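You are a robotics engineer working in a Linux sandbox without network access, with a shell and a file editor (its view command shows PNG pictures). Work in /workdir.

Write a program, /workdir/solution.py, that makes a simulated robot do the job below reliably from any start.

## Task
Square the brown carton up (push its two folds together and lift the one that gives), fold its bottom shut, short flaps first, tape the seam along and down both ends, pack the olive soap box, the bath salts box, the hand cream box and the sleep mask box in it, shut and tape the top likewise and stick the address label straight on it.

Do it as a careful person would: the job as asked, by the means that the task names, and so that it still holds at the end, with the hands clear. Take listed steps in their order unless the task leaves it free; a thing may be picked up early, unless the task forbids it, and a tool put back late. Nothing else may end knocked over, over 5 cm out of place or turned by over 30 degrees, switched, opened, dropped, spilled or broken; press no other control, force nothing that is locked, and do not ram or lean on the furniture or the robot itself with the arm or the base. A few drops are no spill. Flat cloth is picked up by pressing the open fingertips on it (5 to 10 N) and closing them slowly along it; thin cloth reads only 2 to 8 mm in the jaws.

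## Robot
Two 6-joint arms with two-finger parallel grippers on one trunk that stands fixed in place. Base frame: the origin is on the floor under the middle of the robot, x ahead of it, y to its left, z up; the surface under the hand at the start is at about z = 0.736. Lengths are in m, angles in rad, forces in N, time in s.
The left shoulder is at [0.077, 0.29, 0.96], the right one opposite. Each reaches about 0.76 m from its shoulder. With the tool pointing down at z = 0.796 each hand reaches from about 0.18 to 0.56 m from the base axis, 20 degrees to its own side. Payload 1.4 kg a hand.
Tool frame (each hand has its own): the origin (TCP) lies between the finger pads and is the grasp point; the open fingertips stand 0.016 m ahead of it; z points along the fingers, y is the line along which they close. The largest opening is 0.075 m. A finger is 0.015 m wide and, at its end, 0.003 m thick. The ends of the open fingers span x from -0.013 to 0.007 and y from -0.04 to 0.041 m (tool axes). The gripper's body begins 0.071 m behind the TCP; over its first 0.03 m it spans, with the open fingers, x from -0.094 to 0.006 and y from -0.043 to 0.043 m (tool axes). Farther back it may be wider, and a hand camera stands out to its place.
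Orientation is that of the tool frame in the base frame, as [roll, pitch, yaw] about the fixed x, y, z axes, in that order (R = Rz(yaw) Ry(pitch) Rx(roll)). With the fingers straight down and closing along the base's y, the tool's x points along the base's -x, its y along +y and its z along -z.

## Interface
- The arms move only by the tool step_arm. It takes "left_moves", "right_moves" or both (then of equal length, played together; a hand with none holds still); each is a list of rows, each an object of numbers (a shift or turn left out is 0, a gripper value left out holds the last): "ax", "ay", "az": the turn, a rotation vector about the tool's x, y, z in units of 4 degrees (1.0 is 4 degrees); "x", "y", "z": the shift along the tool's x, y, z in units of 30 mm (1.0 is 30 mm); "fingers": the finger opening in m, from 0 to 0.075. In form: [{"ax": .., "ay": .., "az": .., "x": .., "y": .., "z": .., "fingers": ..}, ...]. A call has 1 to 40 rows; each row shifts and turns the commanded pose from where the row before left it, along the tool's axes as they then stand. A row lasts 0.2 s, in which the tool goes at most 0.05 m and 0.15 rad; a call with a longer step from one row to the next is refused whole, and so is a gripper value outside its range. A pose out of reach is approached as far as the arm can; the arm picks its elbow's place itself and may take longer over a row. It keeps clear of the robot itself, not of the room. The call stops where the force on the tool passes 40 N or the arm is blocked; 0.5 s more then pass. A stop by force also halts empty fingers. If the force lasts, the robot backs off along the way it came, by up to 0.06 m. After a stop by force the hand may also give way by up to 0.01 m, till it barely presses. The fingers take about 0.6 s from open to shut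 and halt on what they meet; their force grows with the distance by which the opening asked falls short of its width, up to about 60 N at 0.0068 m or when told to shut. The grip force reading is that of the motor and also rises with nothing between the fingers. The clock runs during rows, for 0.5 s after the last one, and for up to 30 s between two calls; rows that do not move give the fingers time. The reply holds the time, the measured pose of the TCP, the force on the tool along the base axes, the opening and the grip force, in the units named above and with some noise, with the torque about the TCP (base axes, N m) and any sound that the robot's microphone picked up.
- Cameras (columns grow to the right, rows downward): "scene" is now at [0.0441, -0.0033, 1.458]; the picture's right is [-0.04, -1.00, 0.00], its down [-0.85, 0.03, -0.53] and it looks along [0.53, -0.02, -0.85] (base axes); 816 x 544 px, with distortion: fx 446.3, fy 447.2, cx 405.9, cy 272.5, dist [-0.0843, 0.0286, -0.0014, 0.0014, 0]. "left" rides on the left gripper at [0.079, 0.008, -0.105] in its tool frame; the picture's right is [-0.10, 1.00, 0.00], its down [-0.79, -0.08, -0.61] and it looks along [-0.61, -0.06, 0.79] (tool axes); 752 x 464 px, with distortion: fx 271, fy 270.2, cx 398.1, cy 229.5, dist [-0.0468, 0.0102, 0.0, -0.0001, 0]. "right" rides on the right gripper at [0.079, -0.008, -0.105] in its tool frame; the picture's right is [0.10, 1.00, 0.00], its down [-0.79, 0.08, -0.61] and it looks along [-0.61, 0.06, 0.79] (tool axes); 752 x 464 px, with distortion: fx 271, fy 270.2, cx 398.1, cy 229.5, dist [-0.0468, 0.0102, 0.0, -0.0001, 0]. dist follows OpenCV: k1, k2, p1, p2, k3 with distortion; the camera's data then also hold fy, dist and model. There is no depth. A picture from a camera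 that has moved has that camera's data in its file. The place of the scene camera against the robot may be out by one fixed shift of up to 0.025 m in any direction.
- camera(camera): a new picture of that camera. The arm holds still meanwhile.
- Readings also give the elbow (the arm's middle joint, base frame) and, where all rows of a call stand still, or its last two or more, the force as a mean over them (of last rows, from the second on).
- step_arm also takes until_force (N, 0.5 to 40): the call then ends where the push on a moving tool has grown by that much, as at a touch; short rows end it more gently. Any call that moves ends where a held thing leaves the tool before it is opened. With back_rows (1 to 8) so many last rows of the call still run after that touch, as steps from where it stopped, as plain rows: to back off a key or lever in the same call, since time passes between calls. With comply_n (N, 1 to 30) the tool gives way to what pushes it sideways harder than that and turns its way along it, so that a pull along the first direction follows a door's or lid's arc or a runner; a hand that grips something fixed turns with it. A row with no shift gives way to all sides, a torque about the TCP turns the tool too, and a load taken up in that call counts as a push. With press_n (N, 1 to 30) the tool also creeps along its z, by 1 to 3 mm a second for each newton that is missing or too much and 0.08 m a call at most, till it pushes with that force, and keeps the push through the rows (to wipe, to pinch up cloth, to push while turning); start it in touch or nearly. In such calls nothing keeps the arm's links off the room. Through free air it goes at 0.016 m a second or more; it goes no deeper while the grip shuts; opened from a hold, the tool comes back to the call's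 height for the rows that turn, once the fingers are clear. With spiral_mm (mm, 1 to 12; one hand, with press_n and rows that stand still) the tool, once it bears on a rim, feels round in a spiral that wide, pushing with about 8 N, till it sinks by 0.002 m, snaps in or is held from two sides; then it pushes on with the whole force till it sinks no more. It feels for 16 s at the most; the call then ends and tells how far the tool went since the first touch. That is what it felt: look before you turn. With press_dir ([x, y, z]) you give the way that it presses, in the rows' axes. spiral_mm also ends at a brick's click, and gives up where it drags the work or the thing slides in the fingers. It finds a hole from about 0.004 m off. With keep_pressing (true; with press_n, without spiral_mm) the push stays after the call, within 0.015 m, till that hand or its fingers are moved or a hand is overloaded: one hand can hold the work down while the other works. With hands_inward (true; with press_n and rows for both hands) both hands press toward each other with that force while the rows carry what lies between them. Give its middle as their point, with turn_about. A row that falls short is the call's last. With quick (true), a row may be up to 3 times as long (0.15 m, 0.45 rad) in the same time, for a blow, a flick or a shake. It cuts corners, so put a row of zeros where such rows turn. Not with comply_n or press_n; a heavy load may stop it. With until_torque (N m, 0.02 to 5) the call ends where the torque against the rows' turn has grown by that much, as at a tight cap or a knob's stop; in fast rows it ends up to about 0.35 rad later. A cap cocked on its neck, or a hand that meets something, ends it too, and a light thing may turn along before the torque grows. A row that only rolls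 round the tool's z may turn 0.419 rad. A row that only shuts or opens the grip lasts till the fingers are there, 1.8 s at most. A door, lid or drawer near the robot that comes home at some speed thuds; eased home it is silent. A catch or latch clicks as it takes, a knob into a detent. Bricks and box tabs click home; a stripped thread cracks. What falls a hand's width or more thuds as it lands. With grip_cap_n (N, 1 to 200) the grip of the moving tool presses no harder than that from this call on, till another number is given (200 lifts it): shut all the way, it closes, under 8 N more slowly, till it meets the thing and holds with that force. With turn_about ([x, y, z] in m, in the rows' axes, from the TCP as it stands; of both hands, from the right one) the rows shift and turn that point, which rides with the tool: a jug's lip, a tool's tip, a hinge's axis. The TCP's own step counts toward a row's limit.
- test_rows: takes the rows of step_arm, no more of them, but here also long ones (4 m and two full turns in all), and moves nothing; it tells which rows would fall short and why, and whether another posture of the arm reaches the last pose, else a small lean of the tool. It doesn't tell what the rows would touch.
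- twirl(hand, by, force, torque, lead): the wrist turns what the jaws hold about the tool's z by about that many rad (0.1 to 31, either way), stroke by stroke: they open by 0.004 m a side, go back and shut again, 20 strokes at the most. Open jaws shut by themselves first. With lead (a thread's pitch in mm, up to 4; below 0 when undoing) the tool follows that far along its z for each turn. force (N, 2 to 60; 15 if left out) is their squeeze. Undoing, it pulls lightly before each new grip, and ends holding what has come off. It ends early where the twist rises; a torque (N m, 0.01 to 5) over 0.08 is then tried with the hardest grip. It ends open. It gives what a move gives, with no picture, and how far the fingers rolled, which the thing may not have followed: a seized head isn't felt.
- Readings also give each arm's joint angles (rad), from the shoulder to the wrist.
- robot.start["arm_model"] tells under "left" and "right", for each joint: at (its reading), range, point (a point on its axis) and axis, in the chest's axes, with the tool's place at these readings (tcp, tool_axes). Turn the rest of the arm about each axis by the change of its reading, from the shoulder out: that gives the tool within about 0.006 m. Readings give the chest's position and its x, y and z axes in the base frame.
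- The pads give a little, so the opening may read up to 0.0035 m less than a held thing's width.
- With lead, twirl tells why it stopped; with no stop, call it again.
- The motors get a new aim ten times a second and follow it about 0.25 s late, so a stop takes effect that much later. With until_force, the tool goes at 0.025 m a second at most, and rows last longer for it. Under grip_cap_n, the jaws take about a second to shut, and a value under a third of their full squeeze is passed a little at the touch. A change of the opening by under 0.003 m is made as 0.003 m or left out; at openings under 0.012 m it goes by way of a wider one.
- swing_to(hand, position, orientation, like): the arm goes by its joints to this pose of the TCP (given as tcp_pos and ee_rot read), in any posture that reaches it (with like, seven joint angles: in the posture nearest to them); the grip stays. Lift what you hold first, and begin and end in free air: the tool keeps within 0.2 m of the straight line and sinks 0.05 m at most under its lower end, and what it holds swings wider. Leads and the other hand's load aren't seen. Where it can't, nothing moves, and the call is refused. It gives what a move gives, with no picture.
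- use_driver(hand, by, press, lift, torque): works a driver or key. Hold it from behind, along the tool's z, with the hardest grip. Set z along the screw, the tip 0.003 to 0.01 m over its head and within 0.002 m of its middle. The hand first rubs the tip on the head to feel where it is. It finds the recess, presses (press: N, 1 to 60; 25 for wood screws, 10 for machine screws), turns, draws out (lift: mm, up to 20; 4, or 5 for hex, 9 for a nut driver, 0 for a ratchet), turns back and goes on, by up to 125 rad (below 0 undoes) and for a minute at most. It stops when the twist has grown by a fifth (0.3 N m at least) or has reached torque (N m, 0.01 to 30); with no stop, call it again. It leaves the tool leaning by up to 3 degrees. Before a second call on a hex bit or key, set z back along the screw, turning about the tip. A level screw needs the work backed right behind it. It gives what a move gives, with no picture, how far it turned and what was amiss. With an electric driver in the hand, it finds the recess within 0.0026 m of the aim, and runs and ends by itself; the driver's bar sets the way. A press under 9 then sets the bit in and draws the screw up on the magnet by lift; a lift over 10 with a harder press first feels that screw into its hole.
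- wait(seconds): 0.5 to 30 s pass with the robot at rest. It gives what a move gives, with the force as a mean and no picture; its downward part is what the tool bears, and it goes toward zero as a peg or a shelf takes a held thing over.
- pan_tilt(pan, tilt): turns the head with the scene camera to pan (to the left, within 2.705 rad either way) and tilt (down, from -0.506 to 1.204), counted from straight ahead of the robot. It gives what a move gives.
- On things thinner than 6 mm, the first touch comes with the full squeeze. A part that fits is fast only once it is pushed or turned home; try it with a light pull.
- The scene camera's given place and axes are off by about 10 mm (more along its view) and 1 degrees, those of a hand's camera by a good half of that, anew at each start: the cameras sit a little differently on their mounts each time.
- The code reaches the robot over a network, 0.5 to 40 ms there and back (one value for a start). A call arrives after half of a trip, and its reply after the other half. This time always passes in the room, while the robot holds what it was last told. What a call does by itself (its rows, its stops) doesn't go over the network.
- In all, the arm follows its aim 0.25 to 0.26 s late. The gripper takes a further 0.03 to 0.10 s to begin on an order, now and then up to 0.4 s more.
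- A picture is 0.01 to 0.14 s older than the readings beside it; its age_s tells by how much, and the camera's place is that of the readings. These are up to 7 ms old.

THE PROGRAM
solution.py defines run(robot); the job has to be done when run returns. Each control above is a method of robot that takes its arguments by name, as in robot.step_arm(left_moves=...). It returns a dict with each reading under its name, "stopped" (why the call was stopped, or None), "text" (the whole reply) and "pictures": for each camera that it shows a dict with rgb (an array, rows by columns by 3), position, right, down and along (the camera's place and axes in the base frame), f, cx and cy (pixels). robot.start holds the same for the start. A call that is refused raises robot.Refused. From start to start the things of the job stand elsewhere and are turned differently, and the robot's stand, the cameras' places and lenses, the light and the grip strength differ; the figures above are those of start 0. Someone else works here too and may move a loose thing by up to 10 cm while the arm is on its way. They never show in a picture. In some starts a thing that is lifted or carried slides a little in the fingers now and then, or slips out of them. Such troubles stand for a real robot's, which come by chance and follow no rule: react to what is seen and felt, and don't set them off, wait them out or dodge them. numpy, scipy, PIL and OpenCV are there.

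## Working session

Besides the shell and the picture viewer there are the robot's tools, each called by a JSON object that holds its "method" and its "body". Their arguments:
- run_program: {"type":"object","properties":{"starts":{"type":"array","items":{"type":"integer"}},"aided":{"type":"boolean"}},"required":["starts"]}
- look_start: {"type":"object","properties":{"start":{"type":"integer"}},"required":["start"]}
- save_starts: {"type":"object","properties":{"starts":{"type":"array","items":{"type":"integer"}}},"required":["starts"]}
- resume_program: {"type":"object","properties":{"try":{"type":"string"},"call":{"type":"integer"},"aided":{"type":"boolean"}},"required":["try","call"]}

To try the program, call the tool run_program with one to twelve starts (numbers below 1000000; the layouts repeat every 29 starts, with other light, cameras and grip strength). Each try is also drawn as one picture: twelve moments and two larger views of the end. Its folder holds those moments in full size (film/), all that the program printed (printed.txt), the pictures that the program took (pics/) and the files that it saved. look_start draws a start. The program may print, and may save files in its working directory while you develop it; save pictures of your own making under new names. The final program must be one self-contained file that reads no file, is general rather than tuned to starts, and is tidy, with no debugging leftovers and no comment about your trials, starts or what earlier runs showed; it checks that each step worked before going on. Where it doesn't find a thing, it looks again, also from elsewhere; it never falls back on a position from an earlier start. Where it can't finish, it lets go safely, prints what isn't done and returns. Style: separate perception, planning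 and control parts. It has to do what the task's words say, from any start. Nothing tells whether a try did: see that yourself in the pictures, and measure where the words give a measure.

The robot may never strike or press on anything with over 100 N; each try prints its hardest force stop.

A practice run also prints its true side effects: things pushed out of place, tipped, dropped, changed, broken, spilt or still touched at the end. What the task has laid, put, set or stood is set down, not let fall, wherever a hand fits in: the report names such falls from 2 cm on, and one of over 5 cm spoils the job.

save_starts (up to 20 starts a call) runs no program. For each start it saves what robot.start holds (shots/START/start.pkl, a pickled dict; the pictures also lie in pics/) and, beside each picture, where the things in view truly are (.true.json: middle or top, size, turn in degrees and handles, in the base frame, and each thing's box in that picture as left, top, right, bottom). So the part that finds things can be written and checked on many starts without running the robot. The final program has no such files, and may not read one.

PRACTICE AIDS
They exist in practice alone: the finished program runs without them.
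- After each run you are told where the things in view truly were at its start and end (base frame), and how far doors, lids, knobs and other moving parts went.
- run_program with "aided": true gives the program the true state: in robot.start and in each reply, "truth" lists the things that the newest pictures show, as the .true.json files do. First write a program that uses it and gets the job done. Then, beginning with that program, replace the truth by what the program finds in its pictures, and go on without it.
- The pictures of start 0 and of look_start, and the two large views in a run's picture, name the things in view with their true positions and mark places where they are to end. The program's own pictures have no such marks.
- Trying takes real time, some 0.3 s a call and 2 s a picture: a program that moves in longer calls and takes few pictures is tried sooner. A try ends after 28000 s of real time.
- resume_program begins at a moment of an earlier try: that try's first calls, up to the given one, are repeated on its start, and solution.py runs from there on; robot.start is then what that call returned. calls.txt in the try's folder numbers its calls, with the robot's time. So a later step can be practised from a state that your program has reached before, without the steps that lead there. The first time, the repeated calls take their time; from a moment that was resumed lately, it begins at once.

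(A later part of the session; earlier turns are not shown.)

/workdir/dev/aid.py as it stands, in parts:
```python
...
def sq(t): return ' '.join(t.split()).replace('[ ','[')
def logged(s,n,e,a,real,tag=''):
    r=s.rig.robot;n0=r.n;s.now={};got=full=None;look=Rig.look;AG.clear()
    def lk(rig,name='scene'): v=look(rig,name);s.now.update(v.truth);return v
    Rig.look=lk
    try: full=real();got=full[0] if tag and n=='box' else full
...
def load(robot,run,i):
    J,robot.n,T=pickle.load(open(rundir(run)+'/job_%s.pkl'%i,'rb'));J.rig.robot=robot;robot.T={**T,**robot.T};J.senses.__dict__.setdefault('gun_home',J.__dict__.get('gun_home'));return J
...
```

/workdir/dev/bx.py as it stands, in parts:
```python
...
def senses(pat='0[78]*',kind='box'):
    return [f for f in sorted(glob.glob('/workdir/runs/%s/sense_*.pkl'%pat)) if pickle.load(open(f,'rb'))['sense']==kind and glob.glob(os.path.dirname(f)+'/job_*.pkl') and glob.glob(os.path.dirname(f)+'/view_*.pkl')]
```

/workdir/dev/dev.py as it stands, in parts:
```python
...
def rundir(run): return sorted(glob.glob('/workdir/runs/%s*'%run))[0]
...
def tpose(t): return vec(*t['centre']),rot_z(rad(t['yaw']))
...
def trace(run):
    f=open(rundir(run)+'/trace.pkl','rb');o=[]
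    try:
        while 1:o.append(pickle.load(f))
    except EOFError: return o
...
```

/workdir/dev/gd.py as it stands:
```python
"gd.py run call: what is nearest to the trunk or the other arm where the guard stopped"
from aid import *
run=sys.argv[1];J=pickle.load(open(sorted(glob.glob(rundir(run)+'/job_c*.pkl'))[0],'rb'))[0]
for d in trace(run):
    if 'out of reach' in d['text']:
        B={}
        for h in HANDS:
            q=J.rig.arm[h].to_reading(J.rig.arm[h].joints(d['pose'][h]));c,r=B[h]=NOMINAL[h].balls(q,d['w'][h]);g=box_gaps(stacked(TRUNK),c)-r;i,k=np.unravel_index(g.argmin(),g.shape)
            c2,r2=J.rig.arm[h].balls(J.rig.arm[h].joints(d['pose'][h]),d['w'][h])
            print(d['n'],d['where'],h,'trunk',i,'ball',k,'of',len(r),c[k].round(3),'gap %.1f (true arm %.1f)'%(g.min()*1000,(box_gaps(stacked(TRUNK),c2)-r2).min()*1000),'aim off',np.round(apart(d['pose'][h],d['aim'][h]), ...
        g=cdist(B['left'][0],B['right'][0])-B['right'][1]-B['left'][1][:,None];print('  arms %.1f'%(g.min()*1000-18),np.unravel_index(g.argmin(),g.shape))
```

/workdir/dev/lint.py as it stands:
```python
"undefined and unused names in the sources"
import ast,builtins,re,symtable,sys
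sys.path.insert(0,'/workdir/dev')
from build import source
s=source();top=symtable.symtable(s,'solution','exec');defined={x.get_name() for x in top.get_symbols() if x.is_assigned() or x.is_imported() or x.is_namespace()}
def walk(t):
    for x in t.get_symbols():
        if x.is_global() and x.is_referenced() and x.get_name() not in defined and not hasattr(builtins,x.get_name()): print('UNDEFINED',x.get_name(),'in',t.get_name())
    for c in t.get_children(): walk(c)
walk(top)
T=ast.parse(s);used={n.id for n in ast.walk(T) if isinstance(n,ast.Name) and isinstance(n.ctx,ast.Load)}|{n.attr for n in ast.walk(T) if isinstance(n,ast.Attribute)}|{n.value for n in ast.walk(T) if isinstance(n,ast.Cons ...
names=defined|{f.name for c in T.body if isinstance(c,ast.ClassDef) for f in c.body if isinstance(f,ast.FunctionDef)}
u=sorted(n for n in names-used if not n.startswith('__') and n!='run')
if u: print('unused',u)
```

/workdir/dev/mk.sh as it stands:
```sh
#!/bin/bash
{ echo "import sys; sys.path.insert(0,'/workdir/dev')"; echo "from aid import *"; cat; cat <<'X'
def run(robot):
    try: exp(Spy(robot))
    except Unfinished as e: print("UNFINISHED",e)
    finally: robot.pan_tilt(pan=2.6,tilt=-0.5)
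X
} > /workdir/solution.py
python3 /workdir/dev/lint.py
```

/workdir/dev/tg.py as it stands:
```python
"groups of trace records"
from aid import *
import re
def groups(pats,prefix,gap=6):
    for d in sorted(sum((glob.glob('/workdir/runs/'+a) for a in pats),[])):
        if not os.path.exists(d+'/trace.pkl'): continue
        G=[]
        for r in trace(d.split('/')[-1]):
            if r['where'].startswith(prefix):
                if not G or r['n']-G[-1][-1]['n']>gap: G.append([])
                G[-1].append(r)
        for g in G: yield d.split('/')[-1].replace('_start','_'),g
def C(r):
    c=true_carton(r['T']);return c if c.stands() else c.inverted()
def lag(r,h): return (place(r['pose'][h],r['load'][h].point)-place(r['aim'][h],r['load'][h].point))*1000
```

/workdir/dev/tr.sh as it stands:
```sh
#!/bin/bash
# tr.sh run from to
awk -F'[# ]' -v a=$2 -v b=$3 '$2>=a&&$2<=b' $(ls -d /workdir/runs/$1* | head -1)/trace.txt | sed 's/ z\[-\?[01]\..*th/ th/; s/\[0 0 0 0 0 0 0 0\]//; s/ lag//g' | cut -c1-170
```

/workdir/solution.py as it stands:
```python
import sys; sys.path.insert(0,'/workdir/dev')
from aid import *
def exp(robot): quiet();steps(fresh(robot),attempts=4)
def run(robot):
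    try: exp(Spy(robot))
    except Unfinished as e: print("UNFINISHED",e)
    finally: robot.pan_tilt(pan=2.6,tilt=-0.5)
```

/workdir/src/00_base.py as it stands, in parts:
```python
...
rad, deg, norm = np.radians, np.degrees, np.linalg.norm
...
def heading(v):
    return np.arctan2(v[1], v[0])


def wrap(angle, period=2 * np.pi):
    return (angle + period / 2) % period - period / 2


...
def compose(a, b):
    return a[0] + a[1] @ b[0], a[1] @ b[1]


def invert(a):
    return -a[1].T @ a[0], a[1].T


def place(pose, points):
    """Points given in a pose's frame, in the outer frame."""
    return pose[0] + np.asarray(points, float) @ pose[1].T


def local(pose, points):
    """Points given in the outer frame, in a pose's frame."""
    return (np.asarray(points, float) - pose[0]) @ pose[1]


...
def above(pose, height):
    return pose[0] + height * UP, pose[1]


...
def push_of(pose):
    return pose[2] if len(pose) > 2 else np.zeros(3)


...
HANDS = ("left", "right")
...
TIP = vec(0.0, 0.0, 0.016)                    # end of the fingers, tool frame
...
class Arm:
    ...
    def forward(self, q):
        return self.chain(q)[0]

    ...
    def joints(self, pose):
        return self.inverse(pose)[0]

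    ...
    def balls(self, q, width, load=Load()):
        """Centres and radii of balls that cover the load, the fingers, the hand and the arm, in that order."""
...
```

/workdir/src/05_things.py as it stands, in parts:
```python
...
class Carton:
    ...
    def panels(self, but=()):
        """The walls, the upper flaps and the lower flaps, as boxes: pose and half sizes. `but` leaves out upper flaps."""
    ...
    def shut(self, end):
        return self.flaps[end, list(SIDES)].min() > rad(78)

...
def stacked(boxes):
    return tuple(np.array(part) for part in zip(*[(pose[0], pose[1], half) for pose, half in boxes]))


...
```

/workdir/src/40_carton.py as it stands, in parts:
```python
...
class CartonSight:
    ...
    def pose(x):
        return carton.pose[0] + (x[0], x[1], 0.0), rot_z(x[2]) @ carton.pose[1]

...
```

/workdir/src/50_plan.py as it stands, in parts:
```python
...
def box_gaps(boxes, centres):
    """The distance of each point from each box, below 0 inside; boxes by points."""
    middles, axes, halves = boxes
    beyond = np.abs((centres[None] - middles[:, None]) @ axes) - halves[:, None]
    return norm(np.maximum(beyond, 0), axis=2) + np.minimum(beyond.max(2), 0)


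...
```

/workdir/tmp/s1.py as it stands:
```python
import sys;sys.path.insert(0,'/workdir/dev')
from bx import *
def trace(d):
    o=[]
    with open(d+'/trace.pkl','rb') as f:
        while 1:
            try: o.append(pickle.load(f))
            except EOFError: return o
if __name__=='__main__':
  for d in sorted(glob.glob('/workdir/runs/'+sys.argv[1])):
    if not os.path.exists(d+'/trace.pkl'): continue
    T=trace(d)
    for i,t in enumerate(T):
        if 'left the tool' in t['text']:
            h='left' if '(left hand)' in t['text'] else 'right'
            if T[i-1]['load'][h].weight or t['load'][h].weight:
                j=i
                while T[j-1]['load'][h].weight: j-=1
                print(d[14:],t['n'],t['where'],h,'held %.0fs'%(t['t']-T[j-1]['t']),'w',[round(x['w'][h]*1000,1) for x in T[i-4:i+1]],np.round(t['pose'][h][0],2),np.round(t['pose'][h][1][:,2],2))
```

View /workdir/tmp/m0.png

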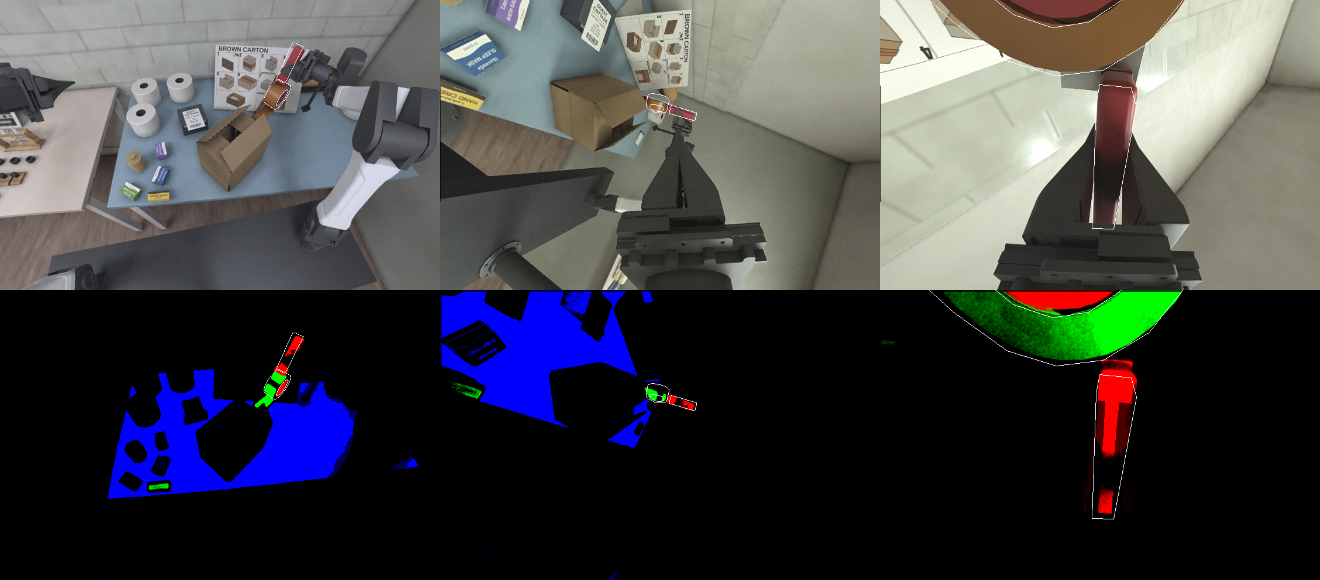

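```bash
cd /workdir && grep -B6 -A8 'hand cream box: the right' runs/105_start121/log.txt | cut -c1-180; n=$(grep -B6 'hand cream box: the right' runs/105_start121/log.txt | grep '> #' | tail -1 | sed 's/> #\([0-9]*\).*/\1/'); bash dev/tr.sh 105_start121 $((n+3)) $((n+36)) | cut -c1-130 | sed 's/ th[0-9]* \[.*//'; cat tmp/pb.py
```

```text
> #393 move_box (0.41 0.01 -13) 
> #417 pack (0.04 0.04 180) 
  #437 stopped in row 4 (right hand): the held thing left the tool; the commanded pose is now the measured one
== step 6 at call 444 t 826 cpu 127
> #444 move_box (0.43 -0.01 -19) 
> #465 pack (-0.05 -0.02 0) 
Trouble with packing the hand cream box: the right hand has slipped or is caught.
#516 find box d[6 14 0] r[0 0 -4] ERR d[21 7 -11] r[0 0 4]
== step 7 at call 522 t 972 cpu 146
> #522 move_box (0.42 0.20 6) 
> #543 pack (0.05 -0.02 180) 
  #559 the left forearm leant on something, up to 4 N
  #560 the left forearm leant on something, up to 7 N
  #561 the left forearm leant on something, up to 9 N
  #562 the left forearm leant on something, up to 9 N
#468 pick_box:641 r[1 -1 -1] P[0 0 0] w59.1 C[456 -188 788] y-99
#469 pick_box:641 r[-1 -1 -1] P[0 0 0] w59.1 C[456 -188 788] y-99
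#471 box d[-5 3 0] r[0 0 0] ERR d[-4 0 -2] r[0 0 0]
#472 pick_box:645 r[-1 -1 1] P[0 0 0] w59.1 C[456 -188 788] y-99
#473 pick_box:645 r[1 1 -2] P[0 0 0] w59.1 C[456 -188 788] y-99
#474 pick_box:645 r[-1 -1 -3] P[-1 0 1] w59.1 C[456 -188 788] y-99
#475 pick_box:646 r[-2 -3 1] P[0 0 0] w59.1 C[456 -188 788] y-99
#476 pick_box:647 r[-1 -1 1] P[0 0 0] w35.2 C[456 -188 788] y-99
#477 pick_box:649 r[2 0 3] P[0 0 0] w35.2 C[456 -188 788] y-99
#478 put_box:662 r[-2 0 0] P[0 0 0] w35.2 C[456 -188 788] y-99
#479 put_box:662 r[-1 1 1] P[0 0 0] w35.2 C[456 -188 788] y-99
#480 put_box:662 r[1 1 0] P[0 0 0] w35.2 C[456 -188 788] y-99
#481 put_box:662 r[-2 -1 -2] P[0 0 0] w35.2 C[456 -188 788] y-99
#483 carton d[0 2 0] r[0 0 1] th93 up[0 0 0 0] lo[89 90 89 89] ERR d[0 1 -2] r[-1 0 0] th0 up[0 0 0 -1] lo[-2 0 0 -1] ag0.74
#484 put_box:665 r[0 -1 1] P[0 0 -1] w35.2 C[456 -188 788] y-99
#485 put_box:665 r[-1 -1 -1] P[0 0 0] w35.2 C[456 -188 788] y-99
#486 put_box:665 r[-1 1 -1] P[0 0 0] w35.2 C[456 -188 788] y-99
#487 put_box:666 r[10 11 32] P[3 4 -10] w35.2 C[456 -187 788] y-98
#488 put_box:670 r[0 2 -2] P[0 0 0] w35.2 C[456 -188 788] y-98
#489 perform:157 l[-2 0 -2] P[0 0 0] w0.0 r[0 0 0] P[0 0 0] w35.2 C[456 -188 788] y-98
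#490 put_back:822 r[64 51 110] P[-2 -3 -13] w35.0 C[451 -41 788] y-139
#491 put_back:822 r[70 60 122] P[-2 -3 -14] w35.0 C[449 -41 788] y-138
#492 perform:157 r[69 65 129] P[0 -3 -15] w58.9 C[445 -46 788] y-137
#493 back_off:816 r[7 5 12] P[0 0 -3] w60.0 C[399 -78 788] y-116
#494 rest:37 l[-2 0 -1] P[0 0 0] w0.0 C[399 -78 788] y-116
#495 rest:37 r[0 0 -1] P[0 0 1] w60.0 C[399 -78 788] y-115
#496 rest:37 r[-1 0 -2] P[0 0 0] w0.0 C[398 -78 789] y-115
#499 find carton d[-100 -74 -1] r[0 0 -16] th93 up[0 0 0 0] lo[89 90 89 89] ERR d[0 0 -3] r[-1 0 0] th0 up[-1 0 0 -1] lo[0 0 0 0] 
import sys;sys.path.insert(0,'/workdir/tmp')
from s1 import *
for d in sorted(glob.glob('/workdir/runs/'+sys.argv[1])):
  T=trace(d);o=[]
  for i,t in enumerate(T[1:],1):
    if t['where'].startswith('put_box'):
      for h in HANDS:
        p=T[i-1]
        if p['load'][h].weight and not t['load'][h].weight:
            n=min(GOODS,key=lambda n:norm(vec(*p['T'][n]['centre'])-p['pose'][h][0]) if n in p['T'] else 9)
            if n not in t['T']: continue
            o.append('%s %.0f t%d'%(np.round(1000*(p['pose'][h][0]-p['aim'][h][0])).astype(int),1000*(p['T'][n]['centre'][2]-t['T'][n]['centre'][2]),p['T'][n]['tilt']))
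  print(d[-2:],' '.join(' | '.join(o).split()))
```

```bash
cd /workdir && cat > tmp/d1.py <<'E'
import sys;sys.path.insert(0,'/workdir/dev')
from tg import *
run,a,b,h=sys.argv[1],int(sys.argv[2]),int(sys.argv[3]),sys.argv[4]
J=pickle.load(open(sorted(glob.glob(rundir(run)+'/job_c*.pkl'))[-1],'rb'))[0];G=J.senses.G;c0=None
for r in trace(run):
    if a<=r['n']<=b:
        c=C(r);c=c.at(compose(G,c.pose));c0=c0 or c;P=compose(invert(c0.pose),r['pose'][h])
        cs,rs=J.rig.arm[h].balls(J.rig.arm[h].joints(r['pose'][h]),r['w'][h]);g=box_gaps(stacked(c.panels()[:8]),cs)-rs;i,k=np.unravel_index(g.argmin(),g.shape)
        print(sq('%d %s tip%s z%s x%s gap%.0f(p%d b%d) '%(r['n'],r['where'],np.round(place(P,TIP)*1000).astype(int),P[1][:,2].round(2),P[1][:,0].round(1),g.min()*1000,i,k)+' '.join('%s%s t%d y%d'%(n.split()[1],np.round(local(c.pose,place(G,r['T'][n]['centre']))*1000).astype(int),r['T'][n]['tilt'],deg(wrap(heading(tpose(r['T'][n])[1][:,0])-heading(c.pose[1][:,0]),np.pi))) for n in GOODS if n in r['T'] and norm(place(G,r['T'][n]['centre'])[:2]-c.pose[0][:2])<.13)))
E
python3 tmp/d1.py 105_start121 486 491 right; python3 tmp/pb.py '105_start115'; grep -n 'FINGER_BALLS =' -A12 src/00_base.py
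```

```text
486 put_box:665 tip[-39 -23 58] z[-0.36 -0.02 -0.93] x[-0.9 -0. 0.4] gap6(p4 b17) soap[-28 33 -29] t5 y-1 salts[50 45 -9] t26 y11 cream[-44 -23 43] t39 y1
487 put_box:666 tip[-51 -15 -4] z[-0.42 0.01 -0.91] x[-0.9 -0. 0.4] gap2(p6 b40) soap[-28 34 -29] t5 y-1 salts[54 46 -10] t22 y9 cream[-60 -14 -13] t21 y0
488 put_box:670 tip[-39 -19 152] z[-0.37 -0.04 -0.93] x[-0.9 0. 0.4] gap45(p4 b10) soap[-28 34 -29] t5 y-1 salts[55 48 -10] t24 y9 cream[-50 -21 142] t24 y1
489 perform:157 tip[-39 -19 152] z[-0.37 -0.04 -0.93] x[-0.9 0. 0.4] gap45(p4 b10) soap[-28 34 -29] t5 y-1 salts[55 48 -10] t24 y9 cream[-50 -21 142] t24 y1
490 put_back:822 tip[-244 5 134] z[-0.25 0.59 -0.77] x[0.5 0.8 0.4] gap-1(p4 b6) soap[-28 33 -29] t5 y0 salts[58 49 -11] t22 y8 cream[-99 -25 141] t34 y-75
491 put_back:822 tip[-247 -2 136] z[-0.23 0.62 -0.75] x[0.4 0.8 0.5] gap-3(p4 b6) soap[-28 33 -29] t5 y0 salts[58 50 -11] t22 y8 cream[-100 -29 145] t35 y-71
15 [1 3 8] 5 t25 | [ 4 -1 1] 0 t1 | [-4 -1 -3] 9 t25 | [-4 0 -4] 10 t20 | [ 1 -2 -1] 0 t2 | [-3 -2 -3] 2 t4 | [ 2 -2 2] 3 t10 | [ 5 0 28] 38 t2
181:FINGER_BALLS = np.array([(0.001, 0.001, 0.012, 0.004), (-0.004, 0.003, 0.002, 0.005)]
182-                        + [(x, 0.006, -0.012, 0.0065) for x in (-0.002, -0.018)]
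183-                        + [(x, 0.01, -0.03, 0.0105) for x in (-0.006, -0.023, -0.04)]
184-                        + [(x, 0.018, -0.057, 0.0165) for x in (-0.011, -0.042, -0.073)])
185-HAND_BALLS = np.array([(x, y, -0.086, 0.017) for x in (-0.079, -0.056, -0.032, -0.009) for y in (-0.029, 0.0, 0.029)]
186-                      + [(x, 0.0, -0.123, 0.01) for x in (0.0, 0.02, 0.04, 0.06)] + [(0.089, 0.0, -0.121, 0.02)]
187-                      + [(-0.044, 0.0, z, 0.031) for z in (-0.115, -0.14, -0.166)])
188-FOREARM_BALLS = np.array([(x, 0.0, 0.06, 0.038) for x in (0.245, 0.205, 0.165)]
189-                         + [(0.125, 0.0, 0.053, 0.04), (0.085, 0.0, 0.046, 0.046), (0.04, 0.0, 0.04, 0.055), (0.0, 0.0, 0.0, 0.05)])
190-
191-
192-# What a hand holds, in its tool frame: balls that cover it, its weight and where that acts, and its working point.
193-# `source` is a pose in which the hand can let go of it; at an opening under `least` it is lost.
```

```bash
cd /workdir && grep -A6 '> #.* pack' runs/105_start115/log.txt | tail -8 | cut -c1-150; n=$(grep '> #.* pack' runs/105_start115/log.txt | tail -1 | sed 's/> #\([0-9]*\).*/\1/'); bash dev/tr.sh 105_start115 $((n+17)) $((n+26)) | cut -c1-130 | sed 's/ th[0-9]* \[.*//'; python3 tmp/d1.py 105_start115 $((n+19)) $((n+25)) left; grep -c leant runs/10[15]*/log.txt | tr '\n' ' ' | sed 's/runs.//g; s/.log.txt//g'; python3 tmp/d1.py 105_start121 560 562 left
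```

```text
> #474 move_box (0.38 -0.02 -4) 
> #498 pack (0.04 -0.01 180) 
  #517 the right forearm leant on something, up to 5 N
== step 8 at call 523 t 1009 cpu 183
> #523 tuck (0.37 -0.20 -98) 
> #545 fold (0.44 -0.16 -56) 
> #583 tape (0.43 -0.16 -60) 
#597 gun_grip d[0 0 0] r[0 -1 0] ERR d[7 1 -7] r[0 -2 0]
#515 put_box:665 r[1 0 -1] P[0 1 1] w49.0 C[372 -204 795] y-98
#516 put_box:666 r[7 0 32] P[1 -5 -17] w49.0 C[372 -204 795] y-98
#517 put_box:667 r[6 -1 28] P[2 -7 -30] w49.0 C[372 -204 795] y-98
#518 put_box:668 r[4 -2 28] P[2 -8 -30] w57.3 C[374 -206 795] y-98
#519 put_box:670 r[7 5 -21] P[0 0 -1] w58.0 C[374 -206 795] y-98
#520 rest:37 r[0 3 -3] P[-1 -1 1] w0.0 C[374 -206 795] y-98
#523 find carton d[1 2 0] r[0 0 1] th91 up[0 0 0 0] lo[88 90 91 90] ERR d[-1 0 -2] r[-1 0 0] th0 up[-1 0 2 0] lo[0 0 1 0] ag0.70
#524 tuck:243 r[3 1 0] P[0 0 0] w40.0 C[374 -206 795] y-98
517 put_box:667 tip[-404 -5 418] z[0.63 0.67 -0.4 ] x[-0.8 0.6 -0.3] gap408(p7 b10) soap[-40 47 -30] t0 y0 salts[48 45 -26] t0 y1 mask[43 -4 6] t2 y0
518 put_box:668 tip[-404 -5 418] z[0.63 0.67 -0.4 ] x[-0.8 0.6 -0.3] gap407(p7 b10) soap[-40 47 -30] t0 y0 salts[49 46 -26] t0 y2 mask[42 -6 -32] t0 y1
519 put_box:670 tip[-404 -5 418] z[0.63 0.67 -0.4 ] x[-0.8 0.6 -0.3] gap409(p7 b10) soap[-40 47 -30] t0 y0 salts[49 46 -25] t0 y2 mask[43 -6 -32] t0 y1
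520 rest:37 tip[-404 -5 418] z[0.63 0.67 -0.4 ] x[-0.8 0.6 -0.3] gap410(p7 b10) soap[-40 47 -30] t0 y0 salts[49 46 -25] t0 y2 mask[43 -6 -32] t0 y1
101_start101:0 101_start102:0 101_start103:0 101_start104:0 101_start105:0 101_start106:0 101_start107:0 101_start108:0 101_start109:0 101_start110:1 101_start111:0 101_start112:0 105_start114:0 105_start115:1 105_start118:0 105_start119:0 105_start121:4 105_start124:0 105_start144:0 105_start148:0 105_start150:0 105_start179:0 560 put_box:667 tip[49 -4 -13] z[0.32 0.04 -0.95] x[0.9 -0. 0.3] gap1(p6 b40) soap[-27 33 -29] t5 y0 salts[56 53 -24] t0 y3 cream[-89 -20 -27] t90 y89 mask[54 -4 -17] t20 y0
561 put_box:668 tip[50 -2 -14] z[0.32 0.04 -0.95] x[0.9 -0. 0.3] gap1(p6 b40) soap[-28 33 -29] t5 y0 salts[57 55 -24] t0 y0 cream[-89 -19 -27] t90 y88 mask[54 -4 -17] t21 y0
562 put_box:670 tip[44 -18 134] z[0.26 -0.03 -0.97] x[1. 0. 0.3] gap25(p4 b0) soap[-25 33 -30] t4 y-5 salts[57 56 -24] t0 y0 cream[-89 -19 -27] t90 y88 mask[54 -24 -17] t22 y0
```

```bash
cd /workdir && python3 tmp/d1.py 105_start115 515 517 right | cut -c1-110; grep -B3 leant runs/101_start110/log.txt | cut -c1-120; grep -n 'def balls' -A16 src/00_base.py; cat > tmp/d2.py <<'E'
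import sys;sys.path.insert(0,'/workdir/dev')
from tg import *
L=[];Js={}
for n,g in groups(sys.argv[1:],'put_box',4):
    run=n.replace('_','_start')
    if run not in Js: Js={run:pickle.load(open(sorted(glob.glob(rundir(run)+'/job_c*.pkl'))[-1],'rb'))[0]}
    J=Js[run];G=J.senses.G
    for h in HANDS:
        K=[i for i,r in enumerate(g) if push_of(r['aim'][h])[2]<-1 and r['load'][h].weight]
        if not K: continue
        r=g[K[0]-1]
        try: c=C(r)
        except Exception: continue
        c=c.at(compose(G,c.pose))
        if not c.shut(LOWER) or norm(c.pose[0]-r['pose'][h][0])>.11: continue
        o=[]
        for k in('aim','pose'):
            cs,rs=J.rig.arm[h].balls(J.rig.arm[h].joints(r[k][h]),r['w'][h]);gp=(box_gaps(stacked(c.panels()[:8]),cs)-rs)[:,20:];i,b=np.unravel_index(gp.argmin(),gp.shape);o+=[gp.min()*1000,i,b+20]
        L.append((*o,lag(r,h)[2],n[4:]))
L.sort();print('; '.join('%.0f p%d b%d>%.0f p%d b%d z%.0f %s'%l for l in L if l[0]<2 or l[-2]>12));print(len(L),np.percentile([l[0] for l in L],[10,25,50,75]))
E
python3 tmp/d2.py '101_*' '105_*'
```

```text
515 put_box:665 tip[41 -7 56] z[0.17 -0.05 -0.98] x[1. 0. 0.2] gap15(p4 b9) soap[-40 47 -30] t0 y0 salts[48 45
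516 put_box:666 tip[40 -2 -6] z[0.25 0.01 -0.97] x[1. 0. 0.2] gap-2(p7 b40) soap[-40 47 -30] t0 y0 salts[48 45
517 put_box:667 tip[40 -3 -10] z[0.25 -0. -0.97] x[1. 0. 0.3] gap-4(p7 b40) soap[-40 47 -30] t0 y0 salts[48 45
== step 5 at call 357 t 694 cpu 128
> #357 move_box (0.39 -0.01 -27) 
> #377 pack (0.04 0.05 180) 
  #399 the right forearm leant on something, up to 6 N
253:    def balls(self, q, width, load=Load()):
254-        """Centres and radii of balls that cover the load, the fingers, the hand and the arm, in that order."""
255-        pose, points, axes = self.chain(q)
256-        p2, p3, p4, p5 = points[1:5]
257-        hand, wrist = np.vstack([load.balls, hand_balls(width)]), self.side * axes[4]
258-        forearm = (p3, rot_z(-self.side * q[0]) @ rot_y(q[1] + q[2] - np.pi / 2))
259-        centres = [place(pose, hand[:, :3]), p5 + 0.063 * wrist, p5 + 0.028 * wrist, (p4 + p5) / 2 + 0.03 * wrist,
260-                   place(forearm, FOREARM_BALLS[:, :3]), p3 + np.outer((0.2, 0.4, 0.6, 0.8), p2 - p3)]
261-        return np.vstack(centres), np.r_[hand[:, 3], 0.039, 0.033, 0.033, FOREARM_BALLS[:, 3], [0.042] * 4]
262-
263-    def gravity_torques(self, q):
264-        (_, R), points, axes = self.chain(q)
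265-        p2, p3, p4, p5 = points[1:5]
266-        centres = np.array([p2, (p2 + p3) / 2, (p3 + p4) / 2, 0.3 * p4 + 0.7 * p5, p5 + 0.03 * R[:, 2], p5 + 0.085 * R[:, 2]])
267-        weights = 9.81 * vec(0.0, 1.24, 0.85, 0.46, 0.35, 0.51)
268-        arms = np.cumsum((weights[:, None] * centres)[::-1], 0)[::-1] - np.cumsum(weights[::-1])[::-1, None] * points
269-        return arms[:, 0] * axes[:, 1] - arms[:, 1] * axes[:, 0]
-7 p5 b36>-9 p7 b40 z2 104; -7 p5 b36>-6 p5 b36 z2 148; -7 p5 b36>-7 p5 b36 z3 110; -6 p7 b40>-7 p7 b40 z1 124; -5 p5 b36>-4 p5 b36 z0 102; -5 p5 b36>-5 p5 b36 z1 105; -5 p5 b36>-4 p5 b36 z2 124; -5 p5 b36>-4 p5 b36 z1 112; -4 p7 b40>-6 p7 b40 z1 109; -4 p5 b36>-5 p5 b36 z-0 108; -4 p6 b40>-2 p6 b40 z-1 110; -4 p7 b40>-4 p5 b36 z-2 106; -3 p6 b40>-3 p6 b40 z1 108; -3 p5 b36>-4 p7 b40 z1 101; -3 p7 b40>-3 p7 b40 z1 104; -3 p6 b40>-3 p6 b40 z3 101; -2 p6 b40>-1 p6 b40 z2 105; -2 p7 b40>-3 p7 b40 z-0 112; -2 p7 b40>5 p5 b36 z17 121; -1 p6 b40>-0 p6 b40 z-1 144; -1 p7 b40>-3 p5 b36 z4 150; -1 p7 b40>-1 p7 b40 z2 179; -1 p7 b40>-1 p5 b36 z-0 108; -1 p6 b40>-0 p6 b40 z-0 124; -0 p5 b36>-1 p5 b36 z1 109; 1 p5 b36>1 p5 b36 z1 101; 2 p5 b39>-1 p6 b40 z1 104; 6 p1 b20>11 p5 b20 z15 104
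36 [-5.4851 -4.367  -2.0725  1.9819]
```

```bash
cd /workdir && cat > tmp/d3.py <<'E'
import sys;sys.path.insert(0,'/workdir/dev')
from tg import *
for run,N,h in (('105_start115',(515,516,517),'right'),('105_start121',(558,559,560),'left'),('101_start110',(398,399),'right')):
  J=pickle.load(open(sorted(glob.glob(rundir(run)+'/job_c*.pkl'))[-1],'rb'))[0];G=J.senses.G
  for r in trace(run):
    if r['n'] in N:
        c=C(r);c=c.at(compose(G,c.pose));o=''
        for k in('aim','pose'):
            q=J.rig.arm[h].joints(r[k][h]);cs,rs=J.rig.arm[h].balls(q,r['w'][h]);g=box_gaps(stacked(c.panels()[:8]),cs)-rs
            o+=' %s tip%s b40%s b41%s gap%s'%(k,*(np.round(1000*local(c.pose,p)).astype(int) for p in(place(r[k][h],TIP),cs[40],cs[41])),np.round(g[:,39:44].min(0)*1000).astype(int))
        print(r['n'],sq(o))
E
python3 tmp/d3.py
```

```text
515 aim tip[40 -8 57] b40[-66 55 220] b41[-48 25 225] gap[93 53 75 106 146] pose tip[41 -7 56] b40[-66 55 219] b41[-48 26 224] gap[92 52 74 105 145]
516 aim tip[40 -9 -38] b40[-77 50 120] b41[-58 21 126] gap[37 -7 20 26 59] pose tip[40 -2 -6] b40[-83 48 151] b41[-64 19 156] gap[39 -2 22 45 82]
517 aim tip[40 -9 -38] b40[-77 50 120] b41[-58 21 126] gap[37 -7 20 27 60] pose tip[40 -3 -10] b40[-83 49 146] b41[-64 20 151] gap[38 -4 21 42 78]
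558 aim tip[43 -18 58] b40[-32 44 225] b41[-43 11 222] gap[77 61 81 113 134] pose tip[43 -18 58] b40[-30 45 225] b41[-41 12 223] gap[78 61 81 113 135]
559 aim tip[41 -19 -37] b40[-33 44 130] b41[-44 11 127] gap[24 -1 32 41 51] pose tip[48 -7 -12] b40[-31 49 155] b41[-42 16 151] gap[30 1 35 55 70]
560 aim tip[41 -19 -37] b40[-33 44 130] b41[-44 11 127] gap[24 -1 32 41 51] pose tip[49 -4 -13] b40[-31 49 155] b41[-42 17 150] gap[30 1 35 55 68]
398 aim tip[42 49 -19] b40[-80 42 146] b41[-61 13 141] gap[35 -2 19 40 61] pose tip[37 51 -19] b40[-81 43 149] b41[-61 14 143] gap[35 -1 20 41 62]
399 aim tip[42 47 -19] b40[-80 39 146] b41[-60 11 141] gap[36 -2 20 40 59] pose tip[38 49 -19] b40[-80 40 149] b41[-60 11 143] gap[37 0 21 42 60]
```

```bash
cd /workdir; grep -n -B6 swing_to runs/103_start124/calls.txt | sed -n 1,40p | awk '{print $1,$4}' | sed 's/.*[-:]//' | tr '\n' ','; bash dev/mk.sh <<'E'
def exp(robot):
    print(robot.start['text'][:900])
E
```

```text
1 swing_to,2 swing_to, ,340 step_arm,341 step_arm,342 step_arm,343 step_arm,344 step_arm,345 step_arm,346 swing_to,347 swing_to, ,401 step_arm,402 step_arm,403 camera,404 camera,405 step_arm,406 step_arm,407 swing_to,408 swing_to, ,433 step_arm,434 step_arm,435 step_arm,436 camera,437 camera,438 step_arm,439 swing_to,440 swing_to, ,467 step_arm,468 camera,469 camera,470 step_arm,471 step_arm,472 step_arm,473 swing_to,474 swing_to, ,501 step_arm,
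```

{"method": "resume_program", "body": {"try": "103_start124", "call": 406}}

```text
start 124: the program ran to its end; ended at 749 s after 1 calls; force stops 0; side effects: none; picture: runs/106_start124/film.png
truly, at the start (base frame, m): brown carton middle [0.426, -0.206, 0.742], turned -73.0 degrees; olive soap box middle [0.433, 0.027, 0.755], turned 14.0 degrees; brown carton inside top [0.383, -0.219, 0.824], turned -73.0 degrees; bath salts box middle [0.295, -0.012, 0.76], turned -39.0 degrees; hand cream box middle [0.298, 0.099, 0.755], turned 53.0 degrees; sleep mask box middle [0.481, 0.177, 0.753], turned -131.0 degrees; address label middle [0.584, 0.041, 0.816], turned -110.0 degrees; brown carton left bottom flap middle [0.334, -0.202, 0.749], turned to 0.0 degrees (shut 90.0, open 0.0); brown carton front bottom flap middle [0.339, -0.232, 0.742], turned to 0.0 degrees (shut 90.0, open 0.0); brown carton left wall middle [0.417, -0.177, 0.749], turned to 2.0 degrees (shut 90.0, open 0.0); brown carton back bottom flap middle [0.385, -0.385, 0.752], turned to 0.0 degrees (shut 90.0, open 0.0); twine spool middle [0.392, 0.285, 0.781], turned -88.0 degrees; brown carton back wall middle [0.472, -0.359, 0.752], turned to 178.0 degrees (shut 90.0, open 0.0); brown carton left top flap middle [0.501, -0.152, 0.749], turned to 0.0 degrees (shut 90.0, open 0.0); brown carton front top flap middle [0.513, -0.179, 0.742], turned to 0.0 degrees (shut 90.0, open 0.0); brown carton back top flap middle [0.56, -0.332, 0.752], turned to 0.0 degrees (shut 90.0, open 0.0)
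truly, at the end (base frame, m): brown carton middle [0.445, -0.2, 0.793], turned -99.0 degrees; olive soap box middle [0.417, -0.165, 0.762], turned -98.0 degrees; bath salts box middle [0.295, -0.012, 0.76], turned -39.0 degrees; hand cream box middle [0.298, 0.099, 0.755], turned 53.0 degrees; sleep mask box middle [0.481, 0.177, 0.753], turned -131.0 degrees; address label middle [0.584, 0.041, 0.816], turned -110.0 degrees; brown carton left wall middle [0.38, -0.079, 0.793], turned to 89.0 degrees (shut 90.0, open 0.0); brown carton left top flap middle [0.38, -0.078, 0.88], turned to -0.5 degrees (shut 90.0, open 0.0); brown carton left bottom flap middle [0.375, -0.119, 0.746], turned to 89.9 degrees (shut 90.0, open 0.0); brown carton back wall middle [0.282, -0.178, 0.793], turned to 91.0 degrees (shut 90.0, open 0.0); brown carton back top flap middle [0.283, -0.178, 0.884], turned to 0.5 degrees (shut 90.0, open 0.0); brown carton front bottom flap middle [0.404, -0.194, 0.742], turned to 90.2 degrees (shut 90.0, open 0.0); brown carton front top flap middle [0.444, -0.2, 0.884], turned to 0.8 degrees (shut 90.0, open 0.0); twine spool middle [0.392, 0.285, 0.781], turned -88.0 degrees; label feeder middle [0.608, 0.032, 0.778], turned -110.0 degrees; toilet roll middle [0.612, 0.281, 0.792], turned 92.0 degrees
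truly, parts that move: brown carton left bottom flap turns from 90 (shut) to 0 (open) degrees: 0 at the start, -45.9 to 131.6 on the way, 89.9 at the end; brown carton front bottom flap turns from 90 (shut) to 0 (open) degrees: 0 at the start, -3.3 to 90.3 on the way, 90.2 at the end; brown carton left wall turns from 90 (shut) to 0 (open) degrees: 2 at the start, 2 to 135 on the way, 89 at the end; brown carton back bottom flap turns from 90 (shut) to 0 (open) degrees: 0 at the start, -1.7 to 90.3 on the way, 90.2 at the end; brown carton back wall turns from 90 (shut) to 0 (open) degrees: 178 at the start, 45 to 178 on the way, 91 at the end; brown carton left top flap turns from 90 (shut) to 0 (open) degrees: 0 at the start, -0.6 to 0 on the way, -0.5 at the end; brown carton front top flap turns from 90 (shut) to 0 (open) degrees: 0 at the start, -0.6 to 1.6 on the way, 0.8 at the end; brown carton back top flap turns from 90 (shut) to 0 (open) degrees: 0 at the start, -0.6 to 3.5 on the way, 0.5 at the end
t: 746.1
left_tcp_pos: [0.4258, 0.2091, 1.2115]
left_ee_rot: [2.044, 0.293, 0.813]
left_ft_force: [-0.8, 0.2, -1.7]
left_moment: [0.0, -0.03, -0.05]
left_grip_width: 0.0
left_grip_force: 40.3
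left_joint angles: [0.017, -0.208, 0.0, 1.508, 0.925, 0.799, -1.735]
left_elbow: [0.0261, 0.3011, 1.2181]
right_tcp_pos: [0.2865, 0.0207, 0.8023]
right_ee_rot: [-3.11, -0.2, -0.668]
right_ft_force: [0.5, 0.5, 1.5]
right_moment: [-0.02, 0.01, 0.02]
right_grip_width: 0.067
right_grip_force: 0.1
right_joint angles: [1.148, 0.682, 0.0, 1.691, 0.787, 1.773, -1.326]
right_elbow: [0.136, -0.1301, 1.1651]
right hand out of reach, approached as far as the arm can: row 2 (row 2: the arm would meet the robot's body; short by 0.01 m and 0.0 rad)
right joints allow a turn about the tool's z of: [3.491, 0.0]
chest position: [-0.0001, 0.0001, 0.9599]
chest axes: [[1.0, 0.0, 0.0], [0.0, 1.0, 0.0], [0.0, 0.0, 1.0]]
```

```bash
cd /workdir && cat > tmp/d4.py <<'E'
import sys;sys.path.insert(0,'/workdir/dev')
from tg import *
q=vec(1.148,0.682,1.691,0.787,1.773,-1.326)
for dz in(0,-.01):
  P=above(NOMINAL['right'].forward(q),dz);c,r=NOMINAL['right'].balls(NOMINAL['right'].joints(P),.067);g=box_gaps(stacked(TRUNK),c)-r
  for i in range(3):
    K=np.argsort(g[i])[:3];print(i,[(int(k),c[k].round(3).tolist(),round(g[i,k]*1000)) for k in K])
E
python3 tmp/d4.py; grep -h 'out of reach' runs/*/log.txt runs/0[78]*/printed.txt | grep -v Trouble | cut -c1-150 | sort | uniq | head; for d in $(grep -l 'out of reach' runs/*/log.txt | cut -d/ -f2); do echo $d; python3 dev/gd.py $d | grep -v arms | awk '{print}' | cut -c1-130 | sort -k14 -n | head -4; done
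```

```text
0 [(9, [0.189, 0.03, 0.842], 23), (22, [0.193, 0.054, 0.87], 27), (25, [0.211, 0.04, 0.875], 45)]
1 [(48, [0.16, -0.078, 1.164], 66), (49, [0.136, -0.13, 1.165], 73), (47, [0.174, -0.046, 1.136], 86)]
2 [(48, [0.16, -0.078, 1.164], 135), (49, [0.136, -0.13, 1.165], 137), (47, [0.174, -0.046, 1.136], 175)]
0 [(9, [0.189, 0.03, 0.832], 23), (22, [0.193, 0.054, 0.86], 27), (25, [0.211, 0.04, 0.865], 45)]
1 [(48, [0.161, -0.075, 1.159], 67), (49, [0.138, -0.126, 1.161], 71), (47, [0.176, -0.043, 1.129], 88)]
2 [(49, [0.138, -0.126, 1.161], 140), (48, [0.161, -0.075, 1.159], 141), (47, [0.176, -0.043, 1.129], 182)]
  #240 left hand out of reach, approached as far as the arm can: row 21 (row 21: the arm would meet the robot's body; short by 0.008 m and 0.07 rad)
  #267 left hand out of reach, approached as far as the arm can: row 22 (row 22: the arm would meet the robot's body; short by 0.008 m and 0.07 rad)
the work has moved out of reach
084_start33
096_start83
101_start102Traceback (most recent call last):
  File "/workdir/dev/gd.py", line 3, in <module>
    run=sys.argv[1];J=pickle.load(open(sorted(glob.glob(rundir(run)+'/job_c*.pkl'))[0],'rb'))[0]
                                       ~~~~~~~~~~~~~~~~~~~~~~~~~~~~~~~~~~~~~~~~~~~~^^^
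IndexError: list index out of range
```

```bash
cd /workdir && ls && ls src dev tmp keep | head -150 && wc -l src/* && cat dev/sub.py
```

```text
dev
keep
old
pics
runs
shots
solution.py
src
start0
tmp
dev:
__pycache__
aid.py
build.py
bx.py
collect.py
data.py
dev.py
dry.py
feas.py
flatfit.py
gd.py
ident.py
lib.py
lint.py
mk.sh
sub.py
tg.py
tk.py
tr.sh
v.py
view.py
vis.py
wmap.py

keep:
solution_095.py
solution_103.py
src_096
src_098
src_101
src_103
src_105

src:
00_base.py
05_things.py
10_control.py
20_pictures.py
30_calib.py
35_outlines.py
40_carton.py
45_senses.py
50_plan.py
55_rehearse.py
60_moves.py
70_perform.py
80_job.py

tmp:
__pycache__
a.py
a1.py
a2.py
a3.py
a4.py
a5.py
a6.py
a7.py
air.py
b1.py
b2.py
b3.py
b4.py
b5.py
c1.py
c2.py
c3.py
c4.py
c5.py
c6.py
c7.py
c8.py
cal.py
cal0.pkl
cal1.pkl
cal10.pkl
cal11.pkl
cal12.pkl
cal13.pkl
cal14.pkl
cal15.pkl
cal16.pkl
cal17.pkl
cal18.pkl
cal19.pkl
cal2.pkl
cal2.py
cal20.pkl
cal21.pkl
cal22.pkl
cal23.pkl
cal24.pkl
cal25.pkl
cal26.pkl
cal27.pkl
cal28.pkl
cal3.pkl
cal3.py
cal4.pkl
cal4.py
cal5.pkl
cal6.pkl
cal7.pkl
cal8.pkl
cal9.pkl
carve.py
col.py
cols.npy
cols.pkl
d1.py
d17.py
d2.py
d3.py
d33.py
d38.py
d4.py
dev_old.py
dry.txt
dry0_1.pkl
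dry0_10.pkl
dry0_11.pkl
dry0_2.pkl
dry0_3.pkl
dry0_4.pkl
dry0_5.pkl
dry0_6.pkl
dry0_7.pkl
dry0_8.pkl
dry0_9.pkl
dry1.txt
dry10_10.pkl
dry10_11.pkl
dry10_2.pkl
dry10_3.pkl
dry10_4.pkl
dry10_5.pkl
dry10_6.pkl
dry10_7.pkl
dry10_8.pkl
dry10_9.pkl
dry11_10.pkl
dry11_11.pkl
dry11_2.pkl
dry11_3.pkl
dry11_4.pkl
dry11_5.pkl
dry11_6.pkl
dry11_7.pkl
dry11_8.pkl
   324 src/00_base.py
   146 src/05_things.py
   250 src/10_control.py
   159 src/20_pictures.py
   147 src/30_calib.py
   193 src/35_outlines.py
   187 src/40_carton.py
    90 src/45_senses.py
   126 src/50_plan.py
   194 src/55_rehearse.py
   823 src/60_moves.py
   100 src/70_perform.py
   378 src/80_job.py
  3117 total
def sub(f,a,b):
    import glob
    f=glob.glob('/workdir/src/%s*'%f)[0] if '/' not in f else f
    s=open(f).read();assert a in s,(f,a);open(f,'w').write(s.replace(a,b))
def between(f,a,b,new):
    import glob
    f=glob.glob('/workdir/src/%s*'%f)[0] if '/' not in f else f
    s=open(f).read();i=s.index(a);j=s.index(b,i+1) if b else len(s);open(f,'w').write(s[:i]+new+s[j:])
```

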